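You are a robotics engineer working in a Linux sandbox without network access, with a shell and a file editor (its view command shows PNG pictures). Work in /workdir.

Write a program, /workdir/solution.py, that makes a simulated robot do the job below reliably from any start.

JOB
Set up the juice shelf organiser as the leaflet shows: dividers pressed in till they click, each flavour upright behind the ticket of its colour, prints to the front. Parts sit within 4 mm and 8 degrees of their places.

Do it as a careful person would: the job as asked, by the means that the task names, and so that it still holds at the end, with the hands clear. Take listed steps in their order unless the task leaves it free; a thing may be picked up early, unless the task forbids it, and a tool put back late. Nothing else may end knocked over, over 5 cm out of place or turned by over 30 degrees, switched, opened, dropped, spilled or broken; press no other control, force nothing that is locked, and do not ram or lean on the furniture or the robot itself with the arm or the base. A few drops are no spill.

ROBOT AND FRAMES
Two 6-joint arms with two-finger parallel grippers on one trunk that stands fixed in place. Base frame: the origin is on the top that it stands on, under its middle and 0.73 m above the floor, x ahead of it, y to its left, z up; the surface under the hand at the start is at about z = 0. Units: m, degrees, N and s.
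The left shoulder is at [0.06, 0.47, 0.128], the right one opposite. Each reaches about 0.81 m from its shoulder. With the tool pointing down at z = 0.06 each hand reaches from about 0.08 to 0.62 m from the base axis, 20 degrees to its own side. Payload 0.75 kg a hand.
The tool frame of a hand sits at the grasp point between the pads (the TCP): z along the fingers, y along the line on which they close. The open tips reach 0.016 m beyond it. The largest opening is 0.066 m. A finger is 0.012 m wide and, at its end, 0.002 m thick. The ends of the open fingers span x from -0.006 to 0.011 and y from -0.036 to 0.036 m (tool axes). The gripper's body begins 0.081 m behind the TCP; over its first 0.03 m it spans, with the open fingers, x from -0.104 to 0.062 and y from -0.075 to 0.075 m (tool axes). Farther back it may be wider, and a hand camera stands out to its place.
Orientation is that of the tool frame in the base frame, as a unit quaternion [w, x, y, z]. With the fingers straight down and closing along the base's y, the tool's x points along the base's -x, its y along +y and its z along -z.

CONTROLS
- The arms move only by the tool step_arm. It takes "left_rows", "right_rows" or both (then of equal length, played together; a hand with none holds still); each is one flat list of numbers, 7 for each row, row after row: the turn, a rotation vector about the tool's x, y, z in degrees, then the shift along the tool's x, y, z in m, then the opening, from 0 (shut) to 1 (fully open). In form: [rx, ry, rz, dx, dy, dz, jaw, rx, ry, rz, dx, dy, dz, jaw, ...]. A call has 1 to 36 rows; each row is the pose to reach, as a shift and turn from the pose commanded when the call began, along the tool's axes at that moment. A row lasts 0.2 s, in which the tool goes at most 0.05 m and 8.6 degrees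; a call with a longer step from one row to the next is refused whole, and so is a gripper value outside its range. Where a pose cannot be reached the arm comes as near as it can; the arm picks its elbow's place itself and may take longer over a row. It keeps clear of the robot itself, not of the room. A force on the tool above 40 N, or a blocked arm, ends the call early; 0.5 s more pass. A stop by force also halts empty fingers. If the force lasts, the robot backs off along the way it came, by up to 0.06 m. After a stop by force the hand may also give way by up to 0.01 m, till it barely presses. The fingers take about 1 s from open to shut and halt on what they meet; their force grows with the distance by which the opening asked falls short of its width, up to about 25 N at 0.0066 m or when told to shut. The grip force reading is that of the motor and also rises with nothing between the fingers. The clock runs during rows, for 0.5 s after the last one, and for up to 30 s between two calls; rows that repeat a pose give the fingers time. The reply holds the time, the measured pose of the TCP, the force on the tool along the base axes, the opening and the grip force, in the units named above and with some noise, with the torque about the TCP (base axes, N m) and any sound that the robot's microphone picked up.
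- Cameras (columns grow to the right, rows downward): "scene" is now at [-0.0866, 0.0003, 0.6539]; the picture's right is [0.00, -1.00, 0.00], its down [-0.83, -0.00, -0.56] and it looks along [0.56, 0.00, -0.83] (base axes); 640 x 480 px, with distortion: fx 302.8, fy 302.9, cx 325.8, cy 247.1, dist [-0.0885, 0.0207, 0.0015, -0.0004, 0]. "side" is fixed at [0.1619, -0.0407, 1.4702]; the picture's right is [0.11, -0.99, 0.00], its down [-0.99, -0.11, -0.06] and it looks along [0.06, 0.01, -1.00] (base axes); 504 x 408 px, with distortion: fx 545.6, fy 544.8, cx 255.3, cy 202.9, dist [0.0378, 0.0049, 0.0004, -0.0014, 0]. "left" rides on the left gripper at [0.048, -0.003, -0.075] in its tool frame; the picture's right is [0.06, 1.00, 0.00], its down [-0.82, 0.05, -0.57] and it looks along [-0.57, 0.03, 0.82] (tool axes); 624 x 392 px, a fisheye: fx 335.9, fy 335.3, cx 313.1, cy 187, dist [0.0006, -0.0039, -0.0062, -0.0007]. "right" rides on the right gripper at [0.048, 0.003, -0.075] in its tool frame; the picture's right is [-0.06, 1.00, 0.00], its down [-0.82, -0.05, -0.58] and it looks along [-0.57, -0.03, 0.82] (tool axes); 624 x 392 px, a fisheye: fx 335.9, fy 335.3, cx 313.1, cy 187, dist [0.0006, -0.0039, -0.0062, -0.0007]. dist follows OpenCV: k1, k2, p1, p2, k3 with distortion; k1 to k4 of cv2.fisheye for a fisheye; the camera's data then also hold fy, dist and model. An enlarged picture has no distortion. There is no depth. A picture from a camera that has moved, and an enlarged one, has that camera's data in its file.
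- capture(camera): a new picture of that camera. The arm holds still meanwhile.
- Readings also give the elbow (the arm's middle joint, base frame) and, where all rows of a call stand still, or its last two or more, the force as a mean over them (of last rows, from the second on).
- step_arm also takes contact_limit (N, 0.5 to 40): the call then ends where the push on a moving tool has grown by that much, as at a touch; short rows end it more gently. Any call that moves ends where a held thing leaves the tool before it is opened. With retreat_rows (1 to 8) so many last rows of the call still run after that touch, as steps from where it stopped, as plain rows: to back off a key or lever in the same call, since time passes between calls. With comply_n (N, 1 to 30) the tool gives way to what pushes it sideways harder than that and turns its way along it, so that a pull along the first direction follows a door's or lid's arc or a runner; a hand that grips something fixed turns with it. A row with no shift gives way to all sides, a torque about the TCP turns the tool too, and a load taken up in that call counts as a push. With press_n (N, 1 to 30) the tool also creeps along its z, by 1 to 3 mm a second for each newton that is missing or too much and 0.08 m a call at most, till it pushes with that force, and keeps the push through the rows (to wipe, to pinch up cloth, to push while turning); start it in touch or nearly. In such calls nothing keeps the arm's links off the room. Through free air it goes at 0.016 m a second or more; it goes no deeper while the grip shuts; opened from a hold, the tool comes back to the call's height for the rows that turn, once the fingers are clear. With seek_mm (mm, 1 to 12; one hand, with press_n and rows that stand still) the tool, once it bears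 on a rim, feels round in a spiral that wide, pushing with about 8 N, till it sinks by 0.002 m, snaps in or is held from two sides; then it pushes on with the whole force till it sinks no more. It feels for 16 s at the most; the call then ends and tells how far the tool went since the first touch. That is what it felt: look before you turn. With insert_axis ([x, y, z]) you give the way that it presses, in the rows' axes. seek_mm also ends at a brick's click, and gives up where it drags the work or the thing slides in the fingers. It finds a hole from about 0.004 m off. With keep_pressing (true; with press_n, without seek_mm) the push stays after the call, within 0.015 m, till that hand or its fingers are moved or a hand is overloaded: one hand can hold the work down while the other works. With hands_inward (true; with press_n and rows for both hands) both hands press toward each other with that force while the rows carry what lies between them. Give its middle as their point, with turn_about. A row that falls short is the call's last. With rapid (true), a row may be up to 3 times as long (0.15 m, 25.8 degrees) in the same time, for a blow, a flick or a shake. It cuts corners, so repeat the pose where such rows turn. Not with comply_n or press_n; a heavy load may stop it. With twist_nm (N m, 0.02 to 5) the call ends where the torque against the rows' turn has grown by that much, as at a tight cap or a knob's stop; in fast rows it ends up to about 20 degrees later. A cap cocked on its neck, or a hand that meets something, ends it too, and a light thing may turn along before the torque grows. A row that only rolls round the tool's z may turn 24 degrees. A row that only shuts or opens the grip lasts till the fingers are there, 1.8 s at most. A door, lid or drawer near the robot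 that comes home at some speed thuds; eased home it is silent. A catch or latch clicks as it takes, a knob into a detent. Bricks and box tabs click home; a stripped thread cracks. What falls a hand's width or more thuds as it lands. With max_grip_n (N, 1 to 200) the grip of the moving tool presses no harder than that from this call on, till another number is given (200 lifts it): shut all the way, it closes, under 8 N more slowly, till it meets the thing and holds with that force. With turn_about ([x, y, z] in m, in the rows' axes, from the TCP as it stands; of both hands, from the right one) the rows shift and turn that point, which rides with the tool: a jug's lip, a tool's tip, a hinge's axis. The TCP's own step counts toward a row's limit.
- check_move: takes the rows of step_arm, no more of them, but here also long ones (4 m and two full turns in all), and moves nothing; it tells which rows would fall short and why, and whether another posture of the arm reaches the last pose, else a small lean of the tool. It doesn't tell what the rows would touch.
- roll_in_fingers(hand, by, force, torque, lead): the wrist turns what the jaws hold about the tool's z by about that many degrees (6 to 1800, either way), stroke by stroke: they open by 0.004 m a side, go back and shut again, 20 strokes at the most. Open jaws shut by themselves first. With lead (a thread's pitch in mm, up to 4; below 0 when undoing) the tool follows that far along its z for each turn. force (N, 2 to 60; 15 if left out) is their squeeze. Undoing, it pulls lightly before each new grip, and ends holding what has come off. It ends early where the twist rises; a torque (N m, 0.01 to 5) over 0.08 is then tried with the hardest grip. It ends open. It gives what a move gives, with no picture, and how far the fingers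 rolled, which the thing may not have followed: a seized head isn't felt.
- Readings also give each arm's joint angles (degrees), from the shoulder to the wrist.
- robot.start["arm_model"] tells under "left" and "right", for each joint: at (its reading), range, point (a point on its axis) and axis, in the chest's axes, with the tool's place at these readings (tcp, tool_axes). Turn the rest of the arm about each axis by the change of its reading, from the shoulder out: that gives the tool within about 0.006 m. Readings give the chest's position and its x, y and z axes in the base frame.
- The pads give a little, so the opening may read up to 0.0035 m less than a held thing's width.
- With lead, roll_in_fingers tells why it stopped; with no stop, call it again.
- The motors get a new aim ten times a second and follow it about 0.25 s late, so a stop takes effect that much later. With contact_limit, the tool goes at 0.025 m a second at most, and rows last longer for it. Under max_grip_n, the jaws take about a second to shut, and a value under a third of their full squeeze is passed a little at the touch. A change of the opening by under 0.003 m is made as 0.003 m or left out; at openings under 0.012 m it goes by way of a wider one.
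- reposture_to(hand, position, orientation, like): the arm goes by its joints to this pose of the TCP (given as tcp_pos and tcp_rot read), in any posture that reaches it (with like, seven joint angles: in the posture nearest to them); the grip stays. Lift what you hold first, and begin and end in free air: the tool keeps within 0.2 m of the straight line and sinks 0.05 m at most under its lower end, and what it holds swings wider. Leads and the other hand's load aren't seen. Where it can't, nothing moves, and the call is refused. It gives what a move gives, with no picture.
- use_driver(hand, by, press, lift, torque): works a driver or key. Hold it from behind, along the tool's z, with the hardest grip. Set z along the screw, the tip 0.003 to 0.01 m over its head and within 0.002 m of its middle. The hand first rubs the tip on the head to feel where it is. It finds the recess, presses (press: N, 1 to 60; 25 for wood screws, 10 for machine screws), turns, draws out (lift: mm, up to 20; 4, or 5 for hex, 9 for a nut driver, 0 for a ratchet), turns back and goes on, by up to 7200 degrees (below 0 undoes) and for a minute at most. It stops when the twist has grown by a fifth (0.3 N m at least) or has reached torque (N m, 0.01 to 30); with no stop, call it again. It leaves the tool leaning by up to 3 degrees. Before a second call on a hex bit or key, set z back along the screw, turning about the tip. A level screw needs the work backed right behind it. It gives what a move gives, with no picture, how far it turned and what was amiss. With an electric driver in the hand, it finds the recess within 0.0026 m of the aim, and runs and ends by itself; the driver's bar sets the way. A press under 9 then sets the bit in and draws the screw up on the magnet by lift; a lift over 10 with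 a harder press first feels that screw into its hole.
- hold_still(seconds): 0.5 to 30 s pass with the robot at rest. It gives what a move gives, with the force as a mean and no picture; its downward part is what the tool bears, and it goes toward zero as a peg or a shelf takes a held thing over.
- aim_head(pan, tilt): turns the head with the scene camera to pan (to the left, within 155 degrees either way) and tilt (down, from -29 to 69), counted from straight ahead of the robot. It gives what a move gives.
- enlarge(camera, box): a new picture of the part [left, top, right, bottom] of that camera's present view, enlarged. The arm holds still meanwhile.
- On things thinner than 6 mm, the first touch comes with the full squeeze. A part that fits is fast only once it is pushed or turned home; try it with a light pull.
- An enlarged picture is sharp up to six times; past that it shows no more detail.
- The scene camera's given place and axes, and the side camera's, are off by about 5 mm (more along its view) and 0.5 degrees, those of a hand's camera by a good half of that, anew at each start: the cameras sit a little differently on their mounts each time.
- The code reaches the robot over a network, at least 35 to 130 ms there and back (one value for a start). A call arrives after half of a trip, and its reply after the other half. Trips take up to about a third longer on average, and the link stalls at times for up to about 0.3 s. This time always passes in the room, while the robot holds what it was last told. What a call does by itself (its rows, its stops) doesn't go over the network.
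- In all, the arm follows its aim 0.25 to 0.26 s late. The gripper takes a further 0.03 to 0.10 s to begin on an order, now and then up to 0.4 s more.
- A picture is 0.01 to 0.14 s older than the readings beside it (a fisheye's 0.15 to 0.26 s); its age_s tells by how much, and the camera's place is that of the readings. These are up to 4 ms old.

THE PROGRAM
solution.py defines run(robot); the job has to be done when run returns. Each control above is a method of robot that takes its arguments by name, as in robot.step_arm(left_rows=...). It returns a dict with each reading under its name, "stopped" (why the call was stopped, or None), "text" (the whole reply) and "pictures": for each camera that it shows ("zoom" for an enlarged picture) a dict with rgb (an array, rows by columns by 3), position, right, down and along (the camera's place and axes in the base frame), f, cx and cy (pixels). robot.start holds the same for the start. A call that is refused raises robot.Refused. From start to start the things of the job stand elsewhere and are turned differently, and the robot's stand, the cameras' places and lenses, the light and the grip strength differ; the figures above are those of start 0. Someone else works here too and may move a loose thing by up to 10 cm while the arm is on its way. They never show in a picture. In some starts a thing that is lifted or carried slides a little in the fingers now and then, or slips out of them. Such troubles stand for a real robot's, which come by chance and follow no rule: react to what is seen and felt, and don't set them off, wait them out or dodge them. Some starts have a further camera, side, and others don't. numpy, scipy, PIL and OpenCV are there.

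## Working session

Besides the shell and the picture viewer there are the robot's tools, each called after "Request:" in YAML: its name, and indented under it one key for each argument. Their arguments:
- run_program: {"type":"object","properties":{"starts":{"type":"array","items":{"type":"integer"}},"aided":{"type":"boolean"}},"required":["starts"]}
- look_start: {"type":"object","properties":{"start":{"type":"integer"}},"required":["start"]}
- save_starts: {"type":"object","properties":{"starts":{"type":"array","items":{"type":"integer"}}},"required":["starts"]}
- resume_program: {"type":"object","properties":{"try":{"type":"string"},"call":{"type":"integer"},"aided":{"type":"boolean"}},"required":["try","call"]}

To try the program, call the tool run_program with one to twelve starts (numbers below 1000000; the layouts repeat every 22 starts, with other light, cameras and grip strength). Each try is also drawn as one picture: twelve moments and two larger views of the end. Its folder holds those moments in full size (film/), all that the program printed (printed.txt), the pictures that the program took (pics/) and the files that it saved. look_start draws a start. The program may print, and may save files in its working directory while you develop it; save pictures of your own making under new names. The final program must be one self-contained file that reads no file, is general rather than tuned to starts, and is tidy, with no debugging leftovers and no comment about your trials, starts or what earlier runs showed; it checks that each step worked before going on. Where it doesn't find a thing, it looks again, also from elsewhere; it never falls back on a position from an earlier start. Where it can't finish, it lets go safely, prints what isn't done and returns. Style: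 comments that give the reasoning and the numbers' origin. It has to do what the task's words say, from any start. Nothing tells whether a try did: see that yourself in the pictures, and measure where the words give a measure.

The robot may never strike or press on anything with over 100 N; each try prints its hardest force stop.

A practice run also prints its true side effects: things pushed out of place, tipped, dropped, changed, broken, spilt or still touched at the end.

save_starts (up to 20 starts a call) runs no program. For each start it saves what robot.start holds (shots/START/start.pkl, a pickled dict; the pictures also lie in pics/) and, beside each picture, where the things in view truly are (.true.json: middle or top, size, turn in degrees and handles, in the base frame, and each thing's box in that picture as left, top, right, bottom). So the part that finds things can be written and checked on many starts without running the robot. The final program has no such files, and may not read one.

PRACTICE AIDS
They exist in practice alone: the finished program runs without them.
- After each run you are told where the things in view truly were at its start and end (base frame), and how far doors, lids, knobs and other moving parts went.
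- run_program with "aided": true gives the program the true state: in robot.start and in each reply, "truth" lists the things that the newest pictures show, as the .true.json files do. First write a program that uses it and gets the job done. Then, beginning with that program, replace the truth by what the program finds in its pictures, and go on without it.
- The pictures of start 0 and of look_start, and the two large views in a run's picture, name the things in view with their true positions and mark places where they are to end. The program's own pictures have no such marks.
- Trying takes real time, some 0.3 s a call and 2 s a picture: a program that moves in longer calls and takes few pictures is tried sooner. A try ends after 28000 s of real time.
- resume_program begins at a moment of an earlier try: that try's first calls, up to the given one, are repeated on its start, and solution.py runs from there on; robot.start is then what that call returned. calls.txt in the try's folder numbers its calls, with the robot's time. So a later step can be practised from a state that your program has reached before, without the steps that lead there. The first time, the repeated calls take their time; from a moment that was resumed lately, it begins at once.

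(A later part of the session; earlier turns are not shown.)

```bash
cd /workdir; grep -v ' look deck' runs/023_start20/log.txt | cut -c1-130 | sed 's/share.*//' | head -90
```

```text
238 0 -- snap
240 586  look tray [-0.4 0.8 0.0 0.0 0.0 -0.1] local [0.3 0.4 0.4 0.2 -0.2 -0.0] sup 0.89 320
240 586  look_at litchi ticket [-0.6 0.9 -0.1 -0.0 0.0 -0.1] 
240 586 grip left litchi ticket [207.2 383.9 30.9] at [0.0 0.0 32.0] w 4 lean 0 open 22
243 593  gripped 2.9 [0.2 0.3 1.3 0.3 0.1 -0.3]
246 603  in_hand litchi ticket [0.4 -0.0 0.4 0.0 -0.0 0.0] 
248 606  in_hand litchi ticket [-0.0 0.0 -0.3 -0.0 0.8 -0.2] 
250 611 TRIAL S 2 pads z 30.5
251 614   mouth [0.2 -2.1 14.7 -0.1 0.0 0.2]
252 626 STOPPED step_arm stopped in row 8 (left hand): it sank and bears again, or is held from two sides; the commanded pose is n
252 626   seek [1.1 -4.0 0.2 -0.5 -0.1 0.7] ['the left tool went since the first touch: [0.0008, -0.0002, -0.0123]']
256 632  in_hand litchi ticket [-1.2 -0.0 0.6 -0.1 2.2 -0.0] 
256 632 trouble the left arm can't reach
258 635  in_hand litchi ticket [-0.0 -0.0 -0.0 0.0 0.0 0.0] 
258 635 trouble the left arm can't reach
260 638  in_hand litchi ticket [-0.0 0.0 0.0 0.0 0.0 -0.0] 
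262 643 TRIAL S -2.50 pads z 29.9
266 652   mouth [0.2 2.5 13.8 0.0 0.0 0.0]
267 670   seek [-1.1 2.4 -0.4 -2.1 -0.9 1.8] ['the left tool went since the first touch: [-0.0021, 0.0032, -0.0006]']
271 677  in_hand litchi ticket [-0.6 0.0 0.6 0.1 0.5 0.1] 
273 680  in_hand litchi ticket [-0.1 -0.0 0.0 -0.1 0.2 0.0] 
275 682  in_hand litchi ticket [-0.0 0.0 -0.1 -0.0 0.4 -0.0] 
275 682 Traceback (most recent call last):
  File "solution.py", line 2646, in run
    cv2.setNumThreads(1); J=undump(RESUME,R); J.work(); print('Not done:',[s.name for s in J.to_do()])
                                              ~~~~~~^^
  File "solution.py", line 2500, in work
    self.fill(seats[0])
    ~~~~~~~~~^^^^^^^^^^
  File "solution.py", line 2427, in fill
    if not self.put(move.arm, seat):
           ~~~~~~~~^^^^^^^^^^^^^^^^
  File "solution.py", line 2689, in _put
    try: trial(*t)
         ~~~~~^^^^
  File "solution.py", line 2657, in trial
    goal,way=found; G=goal; depth=seat.depth
    ^^^^^^^^
TypeError: cannot unpack non-iterable NoneType object
```

```bash
cd /workdir; cat src/d_find.py
```

```text
# ------------------------------------------------------------------ finding things in pictures


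class Rig:
    """Whatever carries a camera; fits move its pose T."""

    def __init__(self, T):
        self.T = T


def reproject(views, rig, mount, f, centre, size):
    """One view made of several that were taken from the same point."""
    rgb = np.zeros((size[1], size[0], 3), np.uint8)
    out = View(rgb, f, centre, rig, mount, views[0].blockers)
    covered = np.zeros(rgb.shape[:2], bool)
    for view in views:
        K, K_out = (np.array([[v.f, 0, v.centre[0]], [0, v.f, v.centre[1]], [0, 0, 1]]) for v in (view, out))
        H = K_out @ out.T[:3, :3].T @ view.T[:3, :3] @ np.linalg.inv(K)
        source = cv2.GaussianBlur(view.rgb, (0, 0), 0.4 * view.f / f) if view.f > 1.5 * f else view.rgb
        part = cv2.warpPerspective(source, H, tuple(size), borderMode=cv2.BORDER_REPLICATE)
        inside = cv2.warpPerspective(np.ones(view.rgb.shape[:2], np.uint8), H, tuple(size), flags=cv2.INTER_NEAREST) > 0
        both = inside & covered
        if both.sum() > 500:
            # The camera brightens dark parts of its view; the overlap tells by how much.
            part = cv2.convertScaleAbs(part, alpha=rgb[both].mean() / max(1.0, part[both].mean()))
        fresh = inside if covered.any() else np.ones_like(inside)
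        rgb[fresh] = part[fresh]
        covered |= inside
    return out


def top_view(view, pixel, z):
    """The view turned to look straight down; what lies at the height z then keeps its size wherever it is."""
    eye = view.T[:3, 3]
    down = pose(np.array([-EY, -EX, -EZ]).T, eye)
    centre = ((REACHED[1][1] - eye[1]) / pixel, (REACHED[0][1] - eye[0]) / pixel)
    size = [int(np.ptp(span) / pixel) for span in REACHED[::-1]]
    return reproject([view], view.rig, inv(view.rig.T) @ down, (eye[2] - z) / pixel, centre, size)


# The part of the top that the arms can work on, with room for the leaflet behind it: x and y.
REACHED = ((-0.04, 0.76), (-0.72, 0.72))


def in_reach(point):
    return all(low < x < high for x, (low, high) in zip(point, REACHED))


def search_flat(view, shape, z, turns, count, span=(-0.72, 0.72)):
    """Where a flat thing may lie: its edges at the height z are slid over the whole top, at each of the turns."""
    pixel = 3 * MM
    top = top_view(view, pixel / 2, z)
    small = cv2.resize(top.level(1.4), None, fx=0.5, fy=0.5, interpolation=cv2.INTER_AREA)
    pad = int(shape.size / pixel) + 2
    maps = np.pad((edge_maps(small, 0.035) * 255).astype(np.uint8), ((0, 0), (0, 0), (pad, pad), (pad, pad)))
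    s = shape.samples[(np.abs(shape.samples[:, 2] - z) < 2 * MM) & (np.abs(shape.samples[:, 5]) < 0.1)]
    s = s[np.linspace(0, len(s) - 1, 200).astype(int)]
    left, right = (int((REACHED[1][1] - y) / pixel) for y in span[::-1])
    rows, columns = small.shape[0], min(right, small.shape[1]) - left
    best, best_turn = np.zeros((rows, columns), np.uint16), np.zeros((rows, columns))
    for angle in turns:
        R = rot(EZ * angle)
        cells = np.round(-(s[:, :3] @ R.T)[:, 1::-1] / pixel).astype(int) + [pad + left, pad]
        bins = edge_bins(-(s[:, 12:15] @ R.T)[:, 1::-1], s[:, 17])
        score = np.zeros_like(best)
        for b, shade, (u, v) in zip(bins, s[:, 17], cells):
            score += maps[b, int(shade != 0), v:v + rows, u:u + columns]
        best_turn[score > best] = angle
        best = np.maximum(best, score)
    tops = np.argwhere(best == cv2.dilate(best, np.ones((9, 9))))
    tops = tops[np.argsort(-best[tuple(tops.T)].astype(int))[:count]]
    return [flat_pose(*top.on_level((2 * (u + left) + 0.5, 2 * v + 0.5), z)[:2], 0, best_turn[v, u]) for v, u in tops]


def lies_flat(body, metres=0.02, radians=5 * DEG):
    """A belief that a body lies on the top, about where it is thought to be."""
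    return near_to(body, level_part(body.T), (metres, metres, 0.1 * MM), (0.03 * DEG, 0.03 * DEG, radians))


def best_fit(view, shape, poses, others, name, reaches=(10, 6, 3, 3)):
    """The best of some rough poses on the top: its support, the body, and the view with the camera shifted to suit
    it (a wrong camera height would otherwise leave only half of the edges met)."""
    found = []
    for T in poses:
        rig = Rig(view.rig.T)
        loose, body = view.on(rig), Body(shape, T, name)
        beliefs = [lies_flat(body), near_to(rig, rig.T, 5 * MM, 0.1 * DEG)]
        align([loose], [body], others, [body, rig], beliefs, reaches, most=400)
        found.append((support([loose], body, others)[0], body, loose))
    return max(found, key=lambda f: f[0])


def jiggled(view, fit, others):
    """A flat thing has parallel edges 4 to 8 mm apart, so a fit may be one edge off: tries it again from around."""
    for _ in range(3):
        _, body, loose = fit
        steps = [flat_pose(x * MM, y * MM, 0, a * DEG) for x, y, a in
                 ((5, 0, 0), (-5, 0, 0), (0, 6, 0), (0, -6, 0), (0, 3, 1), (0, -3, 1), (0, 3, -1), (0, -3, -1))]
        T = moved_for(view, body, loose.T)
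        better = best_fit(view, body.shape, [T @ step for step in steps], others, body.name, (4, 3, 3))
        if better[0] < fit[0] + 0.01:
            break
        fit = better
    return fit


def moved_for(view, body, camera):
    """The flat pose in which a body looks, from the view's camera, as it would look from `camera`."""
    T = view.T @ inv(camera) @ body.T
    return flat_pose(*view.on_level(view.project(T[:3, 3]), 0)[:2], 0, yaw_of(T))


def find_deck(view, others=()):
    poses = search_flat(view, DECK, 16 * MM, np.radians(np.arange(0, 180, 2.5)), 3, (-0.45, 0.45))
    # Turned about, its stripes and slots fall on themselves if it is also shifted by 12 mm.
    flips = (np.eye(4), turn(EZ, math.pi) @ shift(y=-12 * MM))
    return best_fit(view, DECK, [T @ flip for T in poses for flip in flips], list(others), "deck")


def stock_on(T):
    """Where the dividers and the tickets stand on a tray with the pose T."""
    return ([Body(DIVIDER, T @ shift(x * MM, 65 * MM, 8 * MM), "divider") for x in RACK_SLOTS] +
            [Body(TICKET, T @ shift(x * MM, -105 * MM, 8 * MM), "ticket") for x in BAR_SLOTS])


def wood_view(view):
    return View(cv2.merge([(150 * tints(view)["wood"] + 50).astype(np.uint8)] * 3), view.f, view.centre, view.rig)


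def find_tray_and_board(view, others):
    """Both are wooden plates of one size.  The tray is the one with the grey dividers over a corner."""
    tint = tints(view)
    plates = search_flat(wood_view(view), WOOD_PATCH, 8 * MM, np.radians(np.arange(0, 180, 2)), 6)
    plates = plates[:1] + [T for T in plates if apart(T, plates[0])[0] > 0.27][:1]
    grey = 1 - np.maximum.reduce([tint[name] for name in FLAVOURS + ("wood",)])

    def greyness(T):
        return lookup(grey, view.project(np.vstack([apply(b.T, DIVIDER.rim) for b in stock_on(T)[:4]]))[None]).mean()

    rough = Body(STOCKED, max([T @ turn(EZ, a) for T in plates for a in (0, math.pi)], key=greyness))
    cameras = slide(view, [rough], others, 30, np.radians([-2, -1, 0, 1, 2]), (0.98, 1, 1.02), 4)
    tray = best_fit(view, STOCKED, [moved_for(view, rough, camera) for camera in cameras], others, "tray")
    rest = [T for T in plates if apart(T, rough.T)[0] > 0.2]
    board = jiggled(view, best_fit(view, BOARD, rest, others, "board"), others) if rest else None
    return jiggled(view, tray, others), board


def level_camera(view, fits):
    """Finds the camera's height and tilt from the things that lie flat on the top, and puts them in its frame."""
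    rig, nominal, bodies = view.rig, view.rig.T, [body for _, body, _ in fits]
    middles = np.array([apply(inv(loose.rig.T), body.T[:3, 3]) for _, body, loose in fits])
    spread = np.array([8 * MM, 0.6 * DEG, 0.6 * DEG])

    def tilted(x):
        return nudge(nominal, np.r_[0, 0, x * spread, 0])

    rig.T = tilted(least_squares(lambda x: np.r_[x, apply(tilted(x), middles)[:, 2] / (2 * MM)], np.zeros(3)).x)
    for _, body, loose in fits:
        body.T = moved_for(view, body, loose.T)
    beliefs = [near_to(rig, nominal, (0.3 * MM, 0.3 * MM, spread[0]), (*spread[1:], 0.02 * DEG))]
    align([view], bodies, bodies, [rig] + bodies, beliefs + [lies_flat(body) for body in bodies], (4, 3, 3, 3), 900)


def leaflet_pose(x, y, yaw):
    return flat_pose(x, y, 1.5 * MM, yaw) @ turn(EX, -LEAFLET_LEAN)


def find_leaflet(view, others):
    """The leaflet stands somewhere behind the work and faces the robot."""
    found = []
    for x, y in itertools.product((0.5, 0.6), (-0.15, 0.0, 0.15)):
        rough = Body(LEAFLET, leaflet_pose(x, y, -90 * DEG))
        for camera in slide(view, [rough], others, 130, np.radians([-4, -2, 0, 2, 4]), (0.96, 0.98, 1, 1.02, 1.04), 2):
            T = view.T @ inv(camera) @ rough.T
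            foot = view.on_level(view.project(T[:3, 3]), 0)
            body = Body(LEAFLET, leaflet_pose(foot[0], foot[1], yaw_of(T)), "leaflet")
            align([view], [body], others, [body], [near_to(body, body.T, (0.03, 0.03, 0.5 * MM), (0.3 * DEG, 0.3 * DEG, 8 * DEG))],
                  (20, 12, 6, 3, 3), most=400)
            found.append((support([view], body, others, 2.0)[0], body))
    return max(found, key=lambda f: f[0], default=(0.0, None))


def tints(view):
    """How much each pixel looks like each flavour, like wood, and like a black back stop (0 to 1)."""
    if "tints" not in view.made:
        image = cv2.GaussianBlur(view.rgb.astype(np.float32) + 1, (0, 0), 1.0)
        # White is the colour of the bright, dull pixels, which are mostly the top's.
        few = image[::5, ::5]
        dull = few[cv2.cvtColor(few, cv2.COLOR_RGB2HSV)[..., 1] < 0.25]
        dull = dull if len(dull) > 50 else few.reshape(-1, 3)
        white = np.median(dull[dull.sum(1) >= np.percentile(dull.sum(1), 65)], axis=0)
        hue, rich, light = cv2.split(cv2.cvtColor(image / white, cv2.COLOR_RGB2HSV))

        def above(x, middle, width):
            return np.clip((x - middle) / width + 0.5, 0, 1)

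        def hues(middle, half):
            return above(half, np.abs((hue - middle + 180) % 360 - 180), 8)

        # Wood has the hue of the orange cartons; they are richer by 0.3, whatever the camera makes of both.
        warm = hues(32, 17) * above(rich, 0.22, 0.08)
        wood = rich[(warm > 0.5) & (rich < 0.66)]
        orange = above(rich, (np.median(wood) if len(wood) > 0.02 * rich.size else 0.46) + 0.22, 0.08)
        lit = above(light, 0.4, 0.15)
        view.made["tints"] = dict(
            guava=hues(103, 25) * above(rich, 0.33, 0.1) * lit, litchi=hues(350, 20) * above(rich, 0.42, 0.1) * lit,
            orange=warm * orange * above(light, 0.55, 0.15), wood=warm * (1 - orange),
            stop=(1 - above(light, 0.42, 0.16)) * (1 - hues(150, 50) * above(rich, 0.25, 0.1)) *
            (1 - above(rich * light, 0.11, 0.05)))
    return view.made["tints"]


def silhouette(view, body, canvas, value=1, scale=1.0, origin=(0, 0)):
    for solid in body.shape.solids:
        points = apply(body.T, solid.core + 0.7 * solid.radius * np.sign(solid.core - solid.middle))
        if apply(inv(view.T), points)[:, 2].min() > 5 * MM:
            uv = (view.project(points) - origin) * scale
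            cv2.fillConvexPoly(canvas, cv2.convexHull(np.round(uv * 8).astype(np.int32)), value, shift=3)
    return canvas


def gaps_under(points, supports):
    """How far each point is from the top or the nearest of the supports; below zero if it is sunk in."""
    gaps, middle = points[:, 2], points.mean(0)
    for body in supports:
        if np.linalg.norm(body.middle - middle) < body.shape.size + 0.08:
            inside = apply(inv(body.T), points)
            for solid in body.shape.solids:
                under = solid.planes[:, 2] < -0.9 if body.shape.size > 0.1 else np.zeros(len(solid.planes), bool)
                gaps = np.minimum(gaps, depth_in(solid.planes[~under], inside))
    return gaps


def rests(body, supports, spread=0.5 * MM):
    return [body], lambda T: gaps_under(apply(T, body.shape.rim), supports).min(keepdims=True) / spread


def turns_about_z(ups, step, span=360):
    """Orientations in which each of the given directions of a thing points up."""
    out = []
    for up in unit(ups):
        axis = np.cross(up, EZ)
        R = rot((unit(axis) if np.linalg.norm(axis) > 1e-6 else EX) * math.acos(up[2]))
        out += [rot(EZ * a) @ R for a in np.radians(np.arange(0, span, step))]
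    return np.array(out)


def all_round(count):
    k = np.arange(count) + 0.5
    z, angle = 1 - 2 * k / count, k * math.pi * (3 - math.sqrt(5))
    return np.c_[np.sqrt(1 - z * z) * np.cos(angle), np.sqrt(1 - z * z) * np.sin(angle), z]


def face_ups(shape):
    """The up directions of a thing that lies on a broad face of its hull."""
    hull = ConvexHull(np.vstack([solid.core for solid in shape.solids]))
    areas = {}
    for simplex, plane in zip(hull.simplices, hull.equations):
        a, b, c = hull.points[simplex]
        key = tuple(np.round(-plane[:3], 2) + 0.0)
        areas[key] = areas.get(key, 0) + np.linalg.norm(np.cross(b - a, c - a)) / 2
    return np.array([key for key, area in areas.items() if area > 200 * MM * MM])


@functools.lru_cache(maxsize=None)
def attitudes(shape):
    """The orientations to try for a loose thing, and which of them are rests on a flat top.  Leaning on something,
    a thing mostly keeps one of its edges on the top, so it is tipped about one of its own axes."""
    flat = turns_about_z(face_ups(shape), 5)
    angles = np.radians(np.arange(0, 360, 12))
    tipped = [math.cos(a) * u + math.sin(a) * v for a in angles for u, v in ((EZ, EX), (EZ, EY))]
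    leaning = turns_about_z(tipped if shape is not STOP else np.vstack([tipped, all_round(60)]), 12)
    return np.vstack([flat, leaning]), np.arange(len(flat) + len(leaning)) < len(flat)


def marks_of(shape):
    """Points on a shape with their normals, and whether each has the thing's tint (1) or not (0)."""
    return CARTON_MARKS if shape is CARTON else np.c_[shape.skin[::5], np.ones(len(shape.skin[::5]))]


@functools.lru_cache(maxsize=None)
def aspects(shape):
    """How a shape looks from 300 directions: 60 points on its edges (place, tangent, outward, shade, length, whether
    plain) and 24 on its faces (place, tint), and the area that it covers."""
    sights, edges, faces, areas = all_round(300), [], [], []
    body, marks = Body(shape, shift(z=1)), marks_of(shape)
    for sight in sights:
        eye = body.middle + 0.5 * sight
        camera = pose(turns_about_z([-sight], 360)[0].T, eye)
        view = View(np.zeros((400, 400, 3), np.uint8), 1000, (200, 200), Rig(camera))
        line = Outline(view, body, [], gap=3)
        pick = np.searchsorted(np.cumsum(line.length), (np.arange(60) + 0.5) / 60 * line.length.sum())
        edges.append(np.c_[line.points - body.middle, line.tangent, line.across, line.shade,
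                           np.full(len(line), line.length.sum() / 60), line.plain][pick])
        seen = np.maximum(marks[:, 3:6] @ sight, 0) * ~hidden(apply(body.T, marks[:, :3]), eye, [body])
        pick = np.searchsorted(np.cumsum(seen), (np.arange(24) + 0.5) / 24 * seen.sum())
        faces.append(np.c_[marks[:, :3] - shape.middle, marks[:, 6]][pick])
        areas.append(silhouette(view, body, view.rgb[..., 0].copy()).sum() * (0.5 / 1000) ** 2)
    return sights, np.array(edges), np.array(faces), np.array(areas)


# Evidence for a pose is counted in metres of edge.  Any line meets some edge by chance, which is taken off: more for
# outlines, which have to show, than for creases, which may not.  A square centimetre of the right tint is worth 1 cm.
CHANCE_PLAIN, CHANCE_CREASE, TINT_WORTH = 0.42, 0.3, 100.0


def match_aspects(view, shape, like, unseen, seed, level, count):
    """The poses near the pixel `seed`, on a support at the height `level`, in which a shape's edges and tint best
    meet the picture's.  Pixels that are `unseen` count for nothing."""
    turns, flat = attitudes(shape)
    sights, edges, faces, areas = aspects(shape)
    play, half = 13, 40  # in cells, of which 22 make the shape's radius
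    cell = shape.size / 22 * view.f / apply(inv(view.T), view.on_level(seed, level + 0.5 * shape.size))[2]
    grid = np.stack(np.meshgrid(*[np.arange(-half, half, 0.5) * cell] * 2), -1) + seed
    maps = edge_maps(lookup(view.level(max(0.8, round(0.35 * cell, 1))), grid), 0.04).reshape(24, *grid.shape[:2])
    maps = np.array([cv2.blur(cv2.dilate(m, np.ones((3, 3))), (3, 3))[::2, ::2] for m in maps]) - CHANCE_PLAIN
    tint = cv2.blur(lookup(like, grid), (3, 3))[::2, ::2] - 0.5
    maps = np.concatenate([maps, maps[::2] + CHANCE_PLAIN - CHANCE_CREASE, [-tint, tint]])
    maps *= (1 - lookup(unseen, grid[::2, ::2])) * view.shows(grid[::2, ::2])
    windows = np.lib.stride_tricks.sliding_window_view(maps, (2 * play + 1,) * 2, axis=(1, 2))

    lowest = np.einsum("nj,pj->np", turns[:, 2], shape.corners - shape.middle).min(1)
    middles = view.on_level(np.tile(seed, (len(turns), 1)), level - lowest)
    nearest = (np.einsum("nij,ni->nj", turns, view.T[:3, 3] - middles) @ sights.T).argmax(1)
    edges, faces = edges[nearest], faces[nearest]

    def placed(local):
        return view.project(np.einsum("nij,npj->npi", turns, local) + middles[:, None])

    uv = placed(edges[..., :3])
    normal = (placed(edges[..., :3] + MM * edges[..., 3:6]) - uv)[..., ::-1] * [1, -1]
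    normal *= np.where(((placed(edges[..., :3] + MM * edges[..., 6:9]) - uv) * normal).sum(2) < 0, -1, 1)[..., None]
    bins = edge_bins(normal.reshape(-1, 2), edges[..., 9].ravel()).reshape(uv.shape[:2])
    channels = np.c_[np.where(edges[..., 11] > 0, 2 * bins + (edges[..., 9] != 0), 24 + bins), 36 + faces[..., 3]]
    worth = np.c_[edges[..., 10], np.repeat(areas[nearest, None] * TINT_WORTH / 24, 24, 1)].astype(np.float32)
    cells = np.round((np.hstack([uv, placed(faces[..., :3])]) - seed) / cell + half - play).astype(int)
    cells = cells.clip(0, windows.shape[1] - 1)
    score = np.zeros((len(turns), 2 * play + 1, 2 * play + 1), np.float32)
    for channel, weight, (u, v) in zip(channels.astype(int).T, worth.T, cells.transpose(1, 2, 0)):
        score += weight[:, None, None] * windows[channel, v, u]

    poses, score = [], score.reshape(len(turns), -1)
    for group, most in ((flat, count // 2), (~flat, count)):
        for k in np.flatnonzero(group)[np.argsort(-score[group].max(1))[:60]]:
            v, u = divmod(score[k].argmax(), 2 * play + 1)
            middle = view.on_level(seed + (np.array([u, v]) - play) * cell, level - lowest[k])
            T = pose(turns[k], middle - turns[k] @ shape.middle)
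            if len(poses) < most and not any(alike(shape, T, other) for other in poses):
                poses.append(T)
    return poses


def alike(shape, A, B):
    """Whether two poses of a shape look much the same.  All but a back stop look the same when turned about."""
    twins = [B] if shape is STOP else [B, B @ turn(EZ, math.pi)]
    return any(np.abs(apply(A, shape.corners) - apply(T, shape.corners)).max() < 0.25 * shape.size for T in twins)


def tint_agreement(view, body, others):
    """The share of a thing's seen face that has the tint that it should have, and the share that is seen."""
    marks = marks_of(body.shape)
    points, eye = apply(body.T, marks[:, :3]), view.T[:3, 3]
    facing = np.maximum((marks[:, 3:6] @ body.T[:3, :3].T * unit(eye - points)).sum(1), 0)
    facing *= ~hidden(points, eye, [body])
    uv = view.project(points)
    seen = facing * view.shows(uv) * ~hidden(points, eye, [b for b in others if b is not body] + view.blockers)
    if seen.sum() < 1:
        return 0.5, 0.0
    agreed = 1 - np.abs(lookup(tints(view)[body.tint], uv[None])[0] - marks[:, 6])
    return agreed @ seen / seen.sum(), seen.sum() / facing.sum()


def evidence(views, body, others):
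    """How much the pictures speak for a loose thing's pose, and that as a share of the most that they could."""
    total = most = 0.0
    for view in views:
        line = Outline(view, body, others, gap=3)
        if len(line):
            chance = np.where(line.plain, CHANCE_PLAIN, CHANCE_CREASE)
            within = max(1.3, 0.4 * MM * view.f / np.linalg.norm(body.middle - view.T[:3, 3]))
            total += line.length @ (line.met(within) - chance)
            most += line.length @ (1 - chance)
            if body.tint and body.shape in (CARTON, STOP):
                agreed, seen = tint_agreement(view, body, others)
                sights, _, _, areas = aspects(body.shape)
                area = seen * TINT_WORTH * areas[(sights @ body.T[:3, :3].T @ (view.T[:3, 3] - body.middle)).argmax()]
                total, most = total + area * (agreed - 0.5), most + area * 0.5
    return total, total / (most + 0.02)


def unsteadiness(body, supports):
    """How far a thing's middle is from standing over the points on which it touches, and how far it is sunk in."""
    points = apply(body.T, body.shape.rim)
    gaps = gaps_under(points, supports)
    touching = points[gaps < max(gaps.min(), 0) + 2.5 * MM, :2] - body.middle[:2]
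    ways = np.array([(math.cos(a), math.sin(a)) for a in np.radians(np.arange(0, 360, 15))])
    return max(0.0, (touching @ ways.T).min(0).max() - 3 * MM) + max(0.0, abs(gaps.min()) - MM)


def settle_fit(views, body, others, supports, reaches=(8, 6, 4, 3, 3)):
    """Fits a loose thing's pose.  Returns its evidence, less some if it couldn't rest so, and its share."""
    beliefs = [near_to(body, body.T, 8 * MM, 6 * DEG), rests(body, supports)]
    align(views, [body], others, [body], beliefs, reaches, most=220)
    total, share = evidence(views, body, others)
    return total - 5 * len(views) * min(unsteadiness(body, supports), 12 * MM), share


def level_at(place, supports):
    """The height of the broad support under a place."""
    return max([0.0] + [body.shape.solids[0].core[:, 2].max() for body in supports if body.shape.size > 0.1 and
                        depth_in(body.shape.solids[0].planes, apply(inv(body.T), [[*place[:2], 4 * MM]]))[0] < 0])


def rested(view, shape, T, supports):
    """The pose moved along the line of sight till it rests on the top or on a broad support."""
    sight = unit(apply(T, shape.middle) - view.T[:3, 3])
    for _ in range(3):
        gap = gaps_under(apply(T, shape.rim), [body for body in supports if body.shape.size > 0.1]).min()
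        T = shift(*sight * gap / max(0.3, -sight[2])) @ T
    return T


def fit_near(view, tint, seed, others, supports, unseen, count=12):
    """The likeliest poses of a carton or back stop at a pixel, best first, each with its evidence and share."""
    shape = STOP if tint == "stop" else CARTON
    level = min(8 * MM, level_at(view.on_level(seed, 0.03), supports))
    found = []
    for T in match_aspects(view, shape, tints(view)[tint], unseen, seed, level, count):
        body = Body(shape, rested(view, shape, T, supports), tint, tint)
        found.append((*settle_fit([view], body, others, supports), body))
    return sorted(found, key=lambda f: -f[0])


def seeds(view, like, size, floor):
    """The middles of patches of a tint that are about `size` across or more, the fullest first."""
    span = size * view.f / np.linalg.norm(view.on_level(view.size / 2, 0.03) - view.T[:3, 3])
    k = max(1, int(span / 10))
    small = cv2.GaussianBlur(cv2.resize(like, None, fx=1 / k, fy=1 / k, interpolation=cv2.INTER_AREA), (0, 0),
                             0.42 * span / k)
    small = small - 0.7 * cv2.GaussianBlur(small, (0, 0), 1.2 * span / k)  # wide patches are something else
    tops = np.argwhere((small == cv2.dilate(small, np.ones((9, 9)))) & (small > floor))
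    return [(k * (np.array([u, v]) + 0.5) - 0.5) for v, u in tops[np.argsort(-small[tuple(tops.T)])]]


def find_loose(view, wanted, others, supports):
    """Looks for cartons and back stops; `wanted` lists their tints.  The plainest is taken first, and what it covers
    no longer counts for or against the rest, so that half-hidden things are found too."""
    wanted, found, tried = list(wanted), [], []
    unseen = np.zeros(view.rgb.shape[:2], np.float32)
    for body in view.blockers + [b for b in others if b.tint]:
        silhouette(view, body, unseen)
    robot = np.zeros_like(unseen)
    for body in view.blockers:
        silhouette(view, body, robot)
    robot = cv2.blur(robot, (int(0.08 * view.f),) * 2) > 0.02  # its model may be two degrees off
    while wanted:
        for tint in set(wanted):
            like = tints(view)[tint] * (1 - cv2.dilate(unseen, np.ones((7, 7))))
            places = seeds(view, like, *((0.03, 0.16) if tint == "stop" else (0.045, 0.1)))
            places = [p for p in places if in_reach(view.on_level(p, 0.03)) and
                      not (tint == "stop" and robot[int(p[1]), int(p[0])])]
            for seed in places[:12]:
                if all(t != tint or np.linalg.norm(seed - s) > 0.012 * view.f for t, s, _ in tried):
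                    tried.append((tint, seed, fit_near(view, tint, seed, others + found, supports, unseen)[0]))
        fits = [fit for tint, _, fit in tried if tint in wanted and fit[1] > 0.25]
        if not fits:
            break
        body = max(fits, key=lambda fit: fit[0])[2]
        wanted.remove(body.tint)
        found.append(body)
        silhouette(view, body, unseen)
        middle = view.project(body.middle)
        tried = [t for t in tried if np.linalg.norm(t[1] - middle) > 0.16 * view.f]
    return found


def best_of(views, body, starts, others, beliefs, reaches=(10, 6, 4, 3, 3)):
    """Fits a body's edges from each of some poses, and leaves it at the best fit, whose share is returned.
    Its tint isn't used: close up, faces mirror what is around them."""
    others, found = [b for b in others if b is not body], []
    for T in starts:
        trial = Body(body.shape, T)
        held_to = beliefs(trial)
        align(views, [trial], others, [trial], held_to, reaches, most=250)
        total, share = evidence(views, trial, others)
        doubt = sum(np.sum(errors(trial.T) ** 2) for _, errors in held_to)
        found.append((total - 1.5 * MM * doubt, share, trial.T))
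    _, share, body.T = max(found, key=lambda f: f[0])
    return share


def turn_dot_back(view, carton, others):
    """A carton's two wide faces look alike, but the foil dot for the straw is by its back right corner.
    Turns the pose about if need be, and returns whether the dot was seen."""
    spots = apply(carton.T, np.array([[(s * (13.3 + x), s * (11 + y), 120.2) for x, y in
                                       ((0, 0), (2, 0), (-2, 0), (0, 2), (0, -2))] for s in (1, -1)]) * MM)
    eye, uv = view.T[:3, 3], view.project(spots)
    blockers = [b for b in others if b is not carton] + view.blockers
    if carton.T[:3, 2] @ unit(eye - spots[0, 0]) < 0.3 or not view.shows(uv).all() or hidden(spots[:, 0], eye, blockers).any():
        return False
    colours = lookup(view.rgb, uv).mean(1) + 1
    grey = colours.min(1) / colours.max(1)  # about 0.85 for foil, 0.2 to 0.6 for the print
    if grey[1] > grey[0]:
        carton.T = carton.T @ turn(EZ, math.pi)
    return abs(grey[0] - grey[1]) > 0.12


def flavours_at(view, patches, blockers):
    """Shares the flavours out among three patches of points, by their tints."""
    scores = []
    for points in patches:
        seen = ~hidden(points, view.T[:3, 3], blockers + view.blockers)
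        uv = view.project(points)[None]
        scores.append({name: lookup(tints(view)[name], uv)[0] @ seen / (seen.sum() + 5) for name in FLAVOURS})
    return max(itertools.permutations(FLAVOURS), key=lambda order: sum(s[name] for s, name in zip(scores, order)))


def patch_on(T, xs, y, zs):
    return apply(T, np.array([(x, y, z) for x in np.linspace(*xs, 12) for z in np.linspace(*zs, 6)]) * MM)


def seen_share(view, body, others):
    """How much of a thing's outline isn't hidden."""
    bare = view.on(view.rig)
    bare.blockers = []
    return Outline(view, body, others).length.sum() / (Outline(bare, body, []).length.sum() + MM)


def find_again(view, flat, others):
    """The best fit of a flat thing that has been moved."""
    if flat.shape is DECK:
        return jiggled(view, find_deck(view, others), others)
    plates = search_flat(wood_view(view), WOOD_PATCH, 8 * MM, yaw_of(flat.T) + np.radians(np.arange(-44, 45, 2)), 4)
    return jiggled(view, best_fit(view, flat.shape, [T for T in plates if apart(T, flat.T)[0] < 0.15] + [flat.T],
                                  others, flat.name), others)
```

```bash
cd /workdir; cat exp/t3.py; cat src/g_route.py; grep -n "^def \|^class \|    def " src/b_vision.py src/e_clear.py src/a_math.py | cut -d: -f3- | tr '\n' ';' | sed 's/  */ /g'
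```

```text
from dev import *
F=pickle.load(open('exp/flat.pkl','rb')); ims=[]; res={}
def robot_bases(): return [Body(Shape([block(-102,102,-102,102,0,20),block(-75,75,-75,75,0,75),block(-50,50,-50,50,0,150),block(-200,0,-50,50,0,75)]),shift(.06,s*.47,0)) for s in (1,-1)]+[Body(Shape([block(-45,45,-45,45,0,30),block(-25,25,-25,25,0,400)]),np.eye(4))]
for s in map(int,sys.argv[1:]) if len(sys.argv)>1 else range(22):
    V=scene(s); V.rig.T=F[s][0]; tr=truth(s); V.blockers=[b for a in parked() for b in a.bodies()]+[Body(POST_FOOT,np.eye(4))]
    D,TR,B,L=(Body(sh,T) for sh,T in zip((DECK,TRAY,BOARD,LEAFLET),F[s][1:])); S=stock_on(TR.T)
    d=[t for t in tr if t['name']=='lane deck'][0]; W=flat_pose(*d['centre'][:2],0,d['yaw']*DEG)@inv(D.T)
    t0=time.time(); O=[D,TR,B,L]+S
    C=find_loose(V,FLAVOURS*2,O,[D,TR,B]); t1=time.time()
    P=find_loose(V,['stop']*3,O+C,[D,TR,B]+S); t2=time.time()
    txt=''
    for t in tr:
        if 'carton' in t['name'] or 'stop' in t['name']:
            k='stop' if 'stop' in t['name'] else t['name'].split()[0]
            c=[b for b in C+P if b.tint==k]
            if not c: txt+=f' {k[0]}:NONE'; continue
            b=min(c,key=lambda b:np.linalg.norm(apply(W,b.middle)-t['centre'])); e=np.linalg.norm(apply(W,b.middle)-t['centre'])/MM
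            dt=tilt_of(b.T)/DEG-t['tilt']; bad=e>7 or abs(dt)>8
            txt+=f" {k[0]}:{evidence([V],b,O+C+P)[1]:.2f}"+(f"[{e:.0f}mm {dt:.0f}d]" if bad else '')
    print(s,txt,'%.0f %.0f'%(t1-t0,t2-t1),flush=True); res[s]=[(b.tint,b.T) for b in C+P]
    if len(sys.argv)>1: ims.append(draw(V,C+P,O+C+P,s=1,gap=4)[250:1100])
if ims: mont(ims,'v/a.png',1,.8)
else: pickle.dump(res,open('exp/loose.pkl','wb'))
# ------------------------------------------------------------------ ways through free air

TALLEST = 0.14  # a carton on the deck, with a little to spare


class Space:
    """What one arm has to keep clear of."""

    def __init__(self, arm, bodies):
        self.arm, self.things = arm, Pieces(bodies)
        self.pedestal = Pieces(arm.bodies()[:1])

    def hand_gap(self, T, opening, load=None):
        """The least gap of the hand, and of a load (a body in the tool's frame), from the things and the top."""
        bodies = hand_bodies(T, opening) + ([load.at(T @ load.T)] if load else [])
        pieces = Pieces(bodies)
        return min(pieces.low[:, 2].min(), *(pieces.gaps(other, 0.03)[2].min(initial=0.03)
                                             for other in (self.things, self.pedestal)))

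    def arm_gap(self, q):
        upper, fore, wrist = self.arm.arm_bodies(q)
        return min(self.things.gap([upper, fore, wrist]), self.pedestal.gap([wrist]), wrist.corners[:, 2].min())

    def gap(self, q, opening, load=None):
        T = self.arm.tool_at(q)
        upper, fore, _ = self.arm.arm_bodies(q)
        hand = hand_bodies(T, opening) + ([load.at(T @ load.T)] if load else [])
        return min(self.hand_gap(T, opening, load), self.arm_gap(q), Pieces([upper, fore]).gap(hand) + 8 * MM)

    def passes(self, path, opening, load, margin, ends):
        """Whether a path keeps the margin.  Near an end (place, gap) that has less, it only has to draw away."""
        fine = filled_in(path, 1.5 * DEG)
        since, last = 1.0, self.arm.tool_at(fine[0])
        for q in fine:
            T = self.arm.tool_at(q)
            distance, angle = apart(last, T)
            since, last = since - distance - 0.15 * angle, T
            if since < 0 or q is fine[0]:
                gap = self.gap(q, opening, load)
                needed = min([margin] + [g + 0.12 * np.linalg.norm(T[:3, 3] - p) - MM for p, g in ends])
                if gap < needed:
                    return False
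                since = max(4 * MM, gap - 0.5 * needed)
        return True

    def raised(self, q, height, opening, load):
        """A straight way up till all of the hand and its load is above `height`; drawn in, if the reach needs it."""
        T = self.arm.tool_at(q)
        bodies = hand_bodies(T, opening) + ([load.at(T @ load.T)] if load else [])
        rise = height - Pieces(bodies).low[:, 2].min()
        if rise < 3 * MM:
            return [q]
        inward = unit((self.arm.shoulder[:3, 3] - T[:3, 3]) * [1, 1, 0])
        for drawn in (0, 0.02, 0.04, 0.07, 0.1, 0.14, -0.05):
            path = self.arm.line(shift(*rise * EZ + drawn * inward) @ T, T)
            if path:
                return [q] + path
        return None

    def route(self, start, goal, opening, load=None, margin=15 * MM):
        """Legs of a clear path between two postures, or None: straight, over the things, or by way of a third place."""
        ends = [(self.arm.tool_at(q)[:3, 3], self.gap(q, opening, load)) for q in (start, goal)]

        def clear(*path):
            return self.passes(path, opening, load, margin, ends)

        far = np.linalg.norm(ends[0][0] - ends[1][0]) > 0.08
        if not far and clear(start, goal):
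            return [[goal]]
        # Things may have been moved, but none is taller than a carton, so a long way is safest above that height.
        ways = []
        for height in (TALLEST + 0.015, TALLEST + 0.04, TALLEST + 0.08, 0.11, 0.085, 0.0):
            up, down = (self.raised(q, height, opening, load) for q in (start, goal))
            if up and down and clear(*up, up[-1]) and clear(*down, down[-1]):
                ways.append((up, down))
                if clear(up[-1], down[-1]):
                    return [leg for leg in (up[1:], down[-1:], down[-2::-1]) if len(leg)]
        random = np.random.default_rng(0)
        for (up, down), _ in itertools.product(ways[:2], range(25)):
            via = up[-1] + (down[-1] - up[-1]) * random.uniform(0, 1, 6)
            via = np.clip(via + random.normal(0, 1, 6) * [0.15, 0.1, 0.15, 0.1, 0.2, 0.3] - [0, 0.15, 0, 0, 0, 0], LOW, HIGH)
            if self.gap(via, opening, load) > margin and clear(up[-1], via, down[-1]):
                return [leg for leg in (up[1:], [via], down[-1:], down[-2::-1]) if len(leg)]
        return None
class Solid:; def __init__(self, points, radius=0.0):;def block(x0, x1, y0, y1, z0, z1, radius=0.0):;def prism(half_width, outline, radius=0.0):;def frame_lines(middle, u, v, shade=0):;class Shape:; def __init__(self, solids, lines=(), shade=0, crisp=False, fewest=1):; def skin(self):;def depth_in(planes, points):;class Body:; def __init__(self, shape, T, name="", tint=None, margin=0.0, on=None):; def at(self, T):; def middle(self):; def corners(self):;def hidden(points, eye, bodies, owner=None, pieces=None):;def camera_pose(picture):;class View:; def __init__(self, rgb, f, centre, rig, mount=None, blockers=()):; def T(self):; def on(self, rig):; def level(self, blur):; def project(self, points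):; def rays(self, uv):; def on_level(self, uv, z):; def shows(self, uv, border=3):;def lookup(image, uv):;class Outline:; def __init__(self, view, body, others, gap=5.0, most=500):; def __len__(self):; def search(self, reach):; def slopes(self, origin):; def met(self, within=1.3):;def near_to(item, T, metres, radians):;def align(views, seen, others, free, beliefs, reaches=(12, 6, 3, 3), most=500):;def support(views, body, others, within=1.3):;def edge_maps(image, plain):;def edge_bins(outward, shade):;def slide(view, seen, others, reach, rolls=(0.0,), scales=(1.0,), count=1):;def distinct(directions, count):;def packed(shape):;class Pieces:; def __init__(self, bodies):; def gaps(self, other, within):; def gap(self, bodies, within=0.03):; def each_gap(self, bodies, within=0.03):; def near(self, bodies, within):;def unit(v):;def rot(vector):;def rotvec(R):;def pose(R=None, p=(0, 0, 0)):;def shift(x=0.0, y=0.0, z=0.0):;def turn(axis, angle):;def flat_pose(x, y, z, yaw):;def inv(T):;def apply(T, points):;def nudge(T, d):;def between(A, B):;def apart(A, B):;def level_part(T):;def yaw_of(T):;def tilt_of(T):;def wrap(angle):;
```

```bash
cd /workdir; (./py exp/t3.py $(seq 0 10) > /tmp/t3a.txt 2>&1 &) ; ./py exp/t3.py $(seq 11 21) > /tmp/t3b.txt 2>&1; sleep 20; cat /tmp/t3a.txt /tmp/t3b.txt | sed -E 's/ [glo]:0\.[5-9][0-9] / /g; s/ [glo]:0\.[5-9][0-9] / /g'
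```

```text
0  s:0.55 s:0.80 s:0.39 g:0.80 6 11
1  s:0.74 s:0.71 s:0.48 g:0.88 6 10
2  s:0.74 s:0.72 s:0.68 g:0.85 6 9
3  s:0.77 s:0.70 s:0.66 g:0.81 8 10
4  s:0.51 s:0.73 s:0.73 g:0.84 7 10
5  s:0.63 s:0.69 s:0.71 g:0.88 8 9
6  s:0.55 s:0.69[92mm 22d] s:0.69 g:0.77 8 10
7  s:0.73 s:0.71 s:0.69 g:0.74 6 10
8  s:0.62 s:0.58 s:0.58[190mm 30d] g:0.79 5 10
9  s:0.57 s:0.61 s:0.70 g:0.73 7 8
10  s:0.57 s:0.65 s:0.68 g:0.80 9 9
11  s:0.60[2mm 15d] s:0.78 s:0.50 g:0.76 6 11
12  s:0.72 s:0.66 s:0.61[15mm 1d] g:0.81 5 9
13  s:0.66 s:0.46 s:0.66 g:0.84 6 10
14  s:0.58 s:0.61 s:0.60[5mm 16d] g:0.84 6 10
15  s:0.60[15mm 1d] s:0.68 s:0.59 g:0.85 5 12
16  s:0.44 s:0.69 s:0.59 g:0.72 6 10
17  s:0.57 s:0.67 s:0.50 g:0.78 6 10
18  s:0.76 s:0.50 s:0.62 g:0.80 6 11
19  s:0.69 s:0.56 s:0.40 g:0.85 6 9
20  s:0.78 s:0.63 s:0.55 g:0.73 5 9
21  s:0.63 s:0.50 s:0.59 g:0.60 7 10
```

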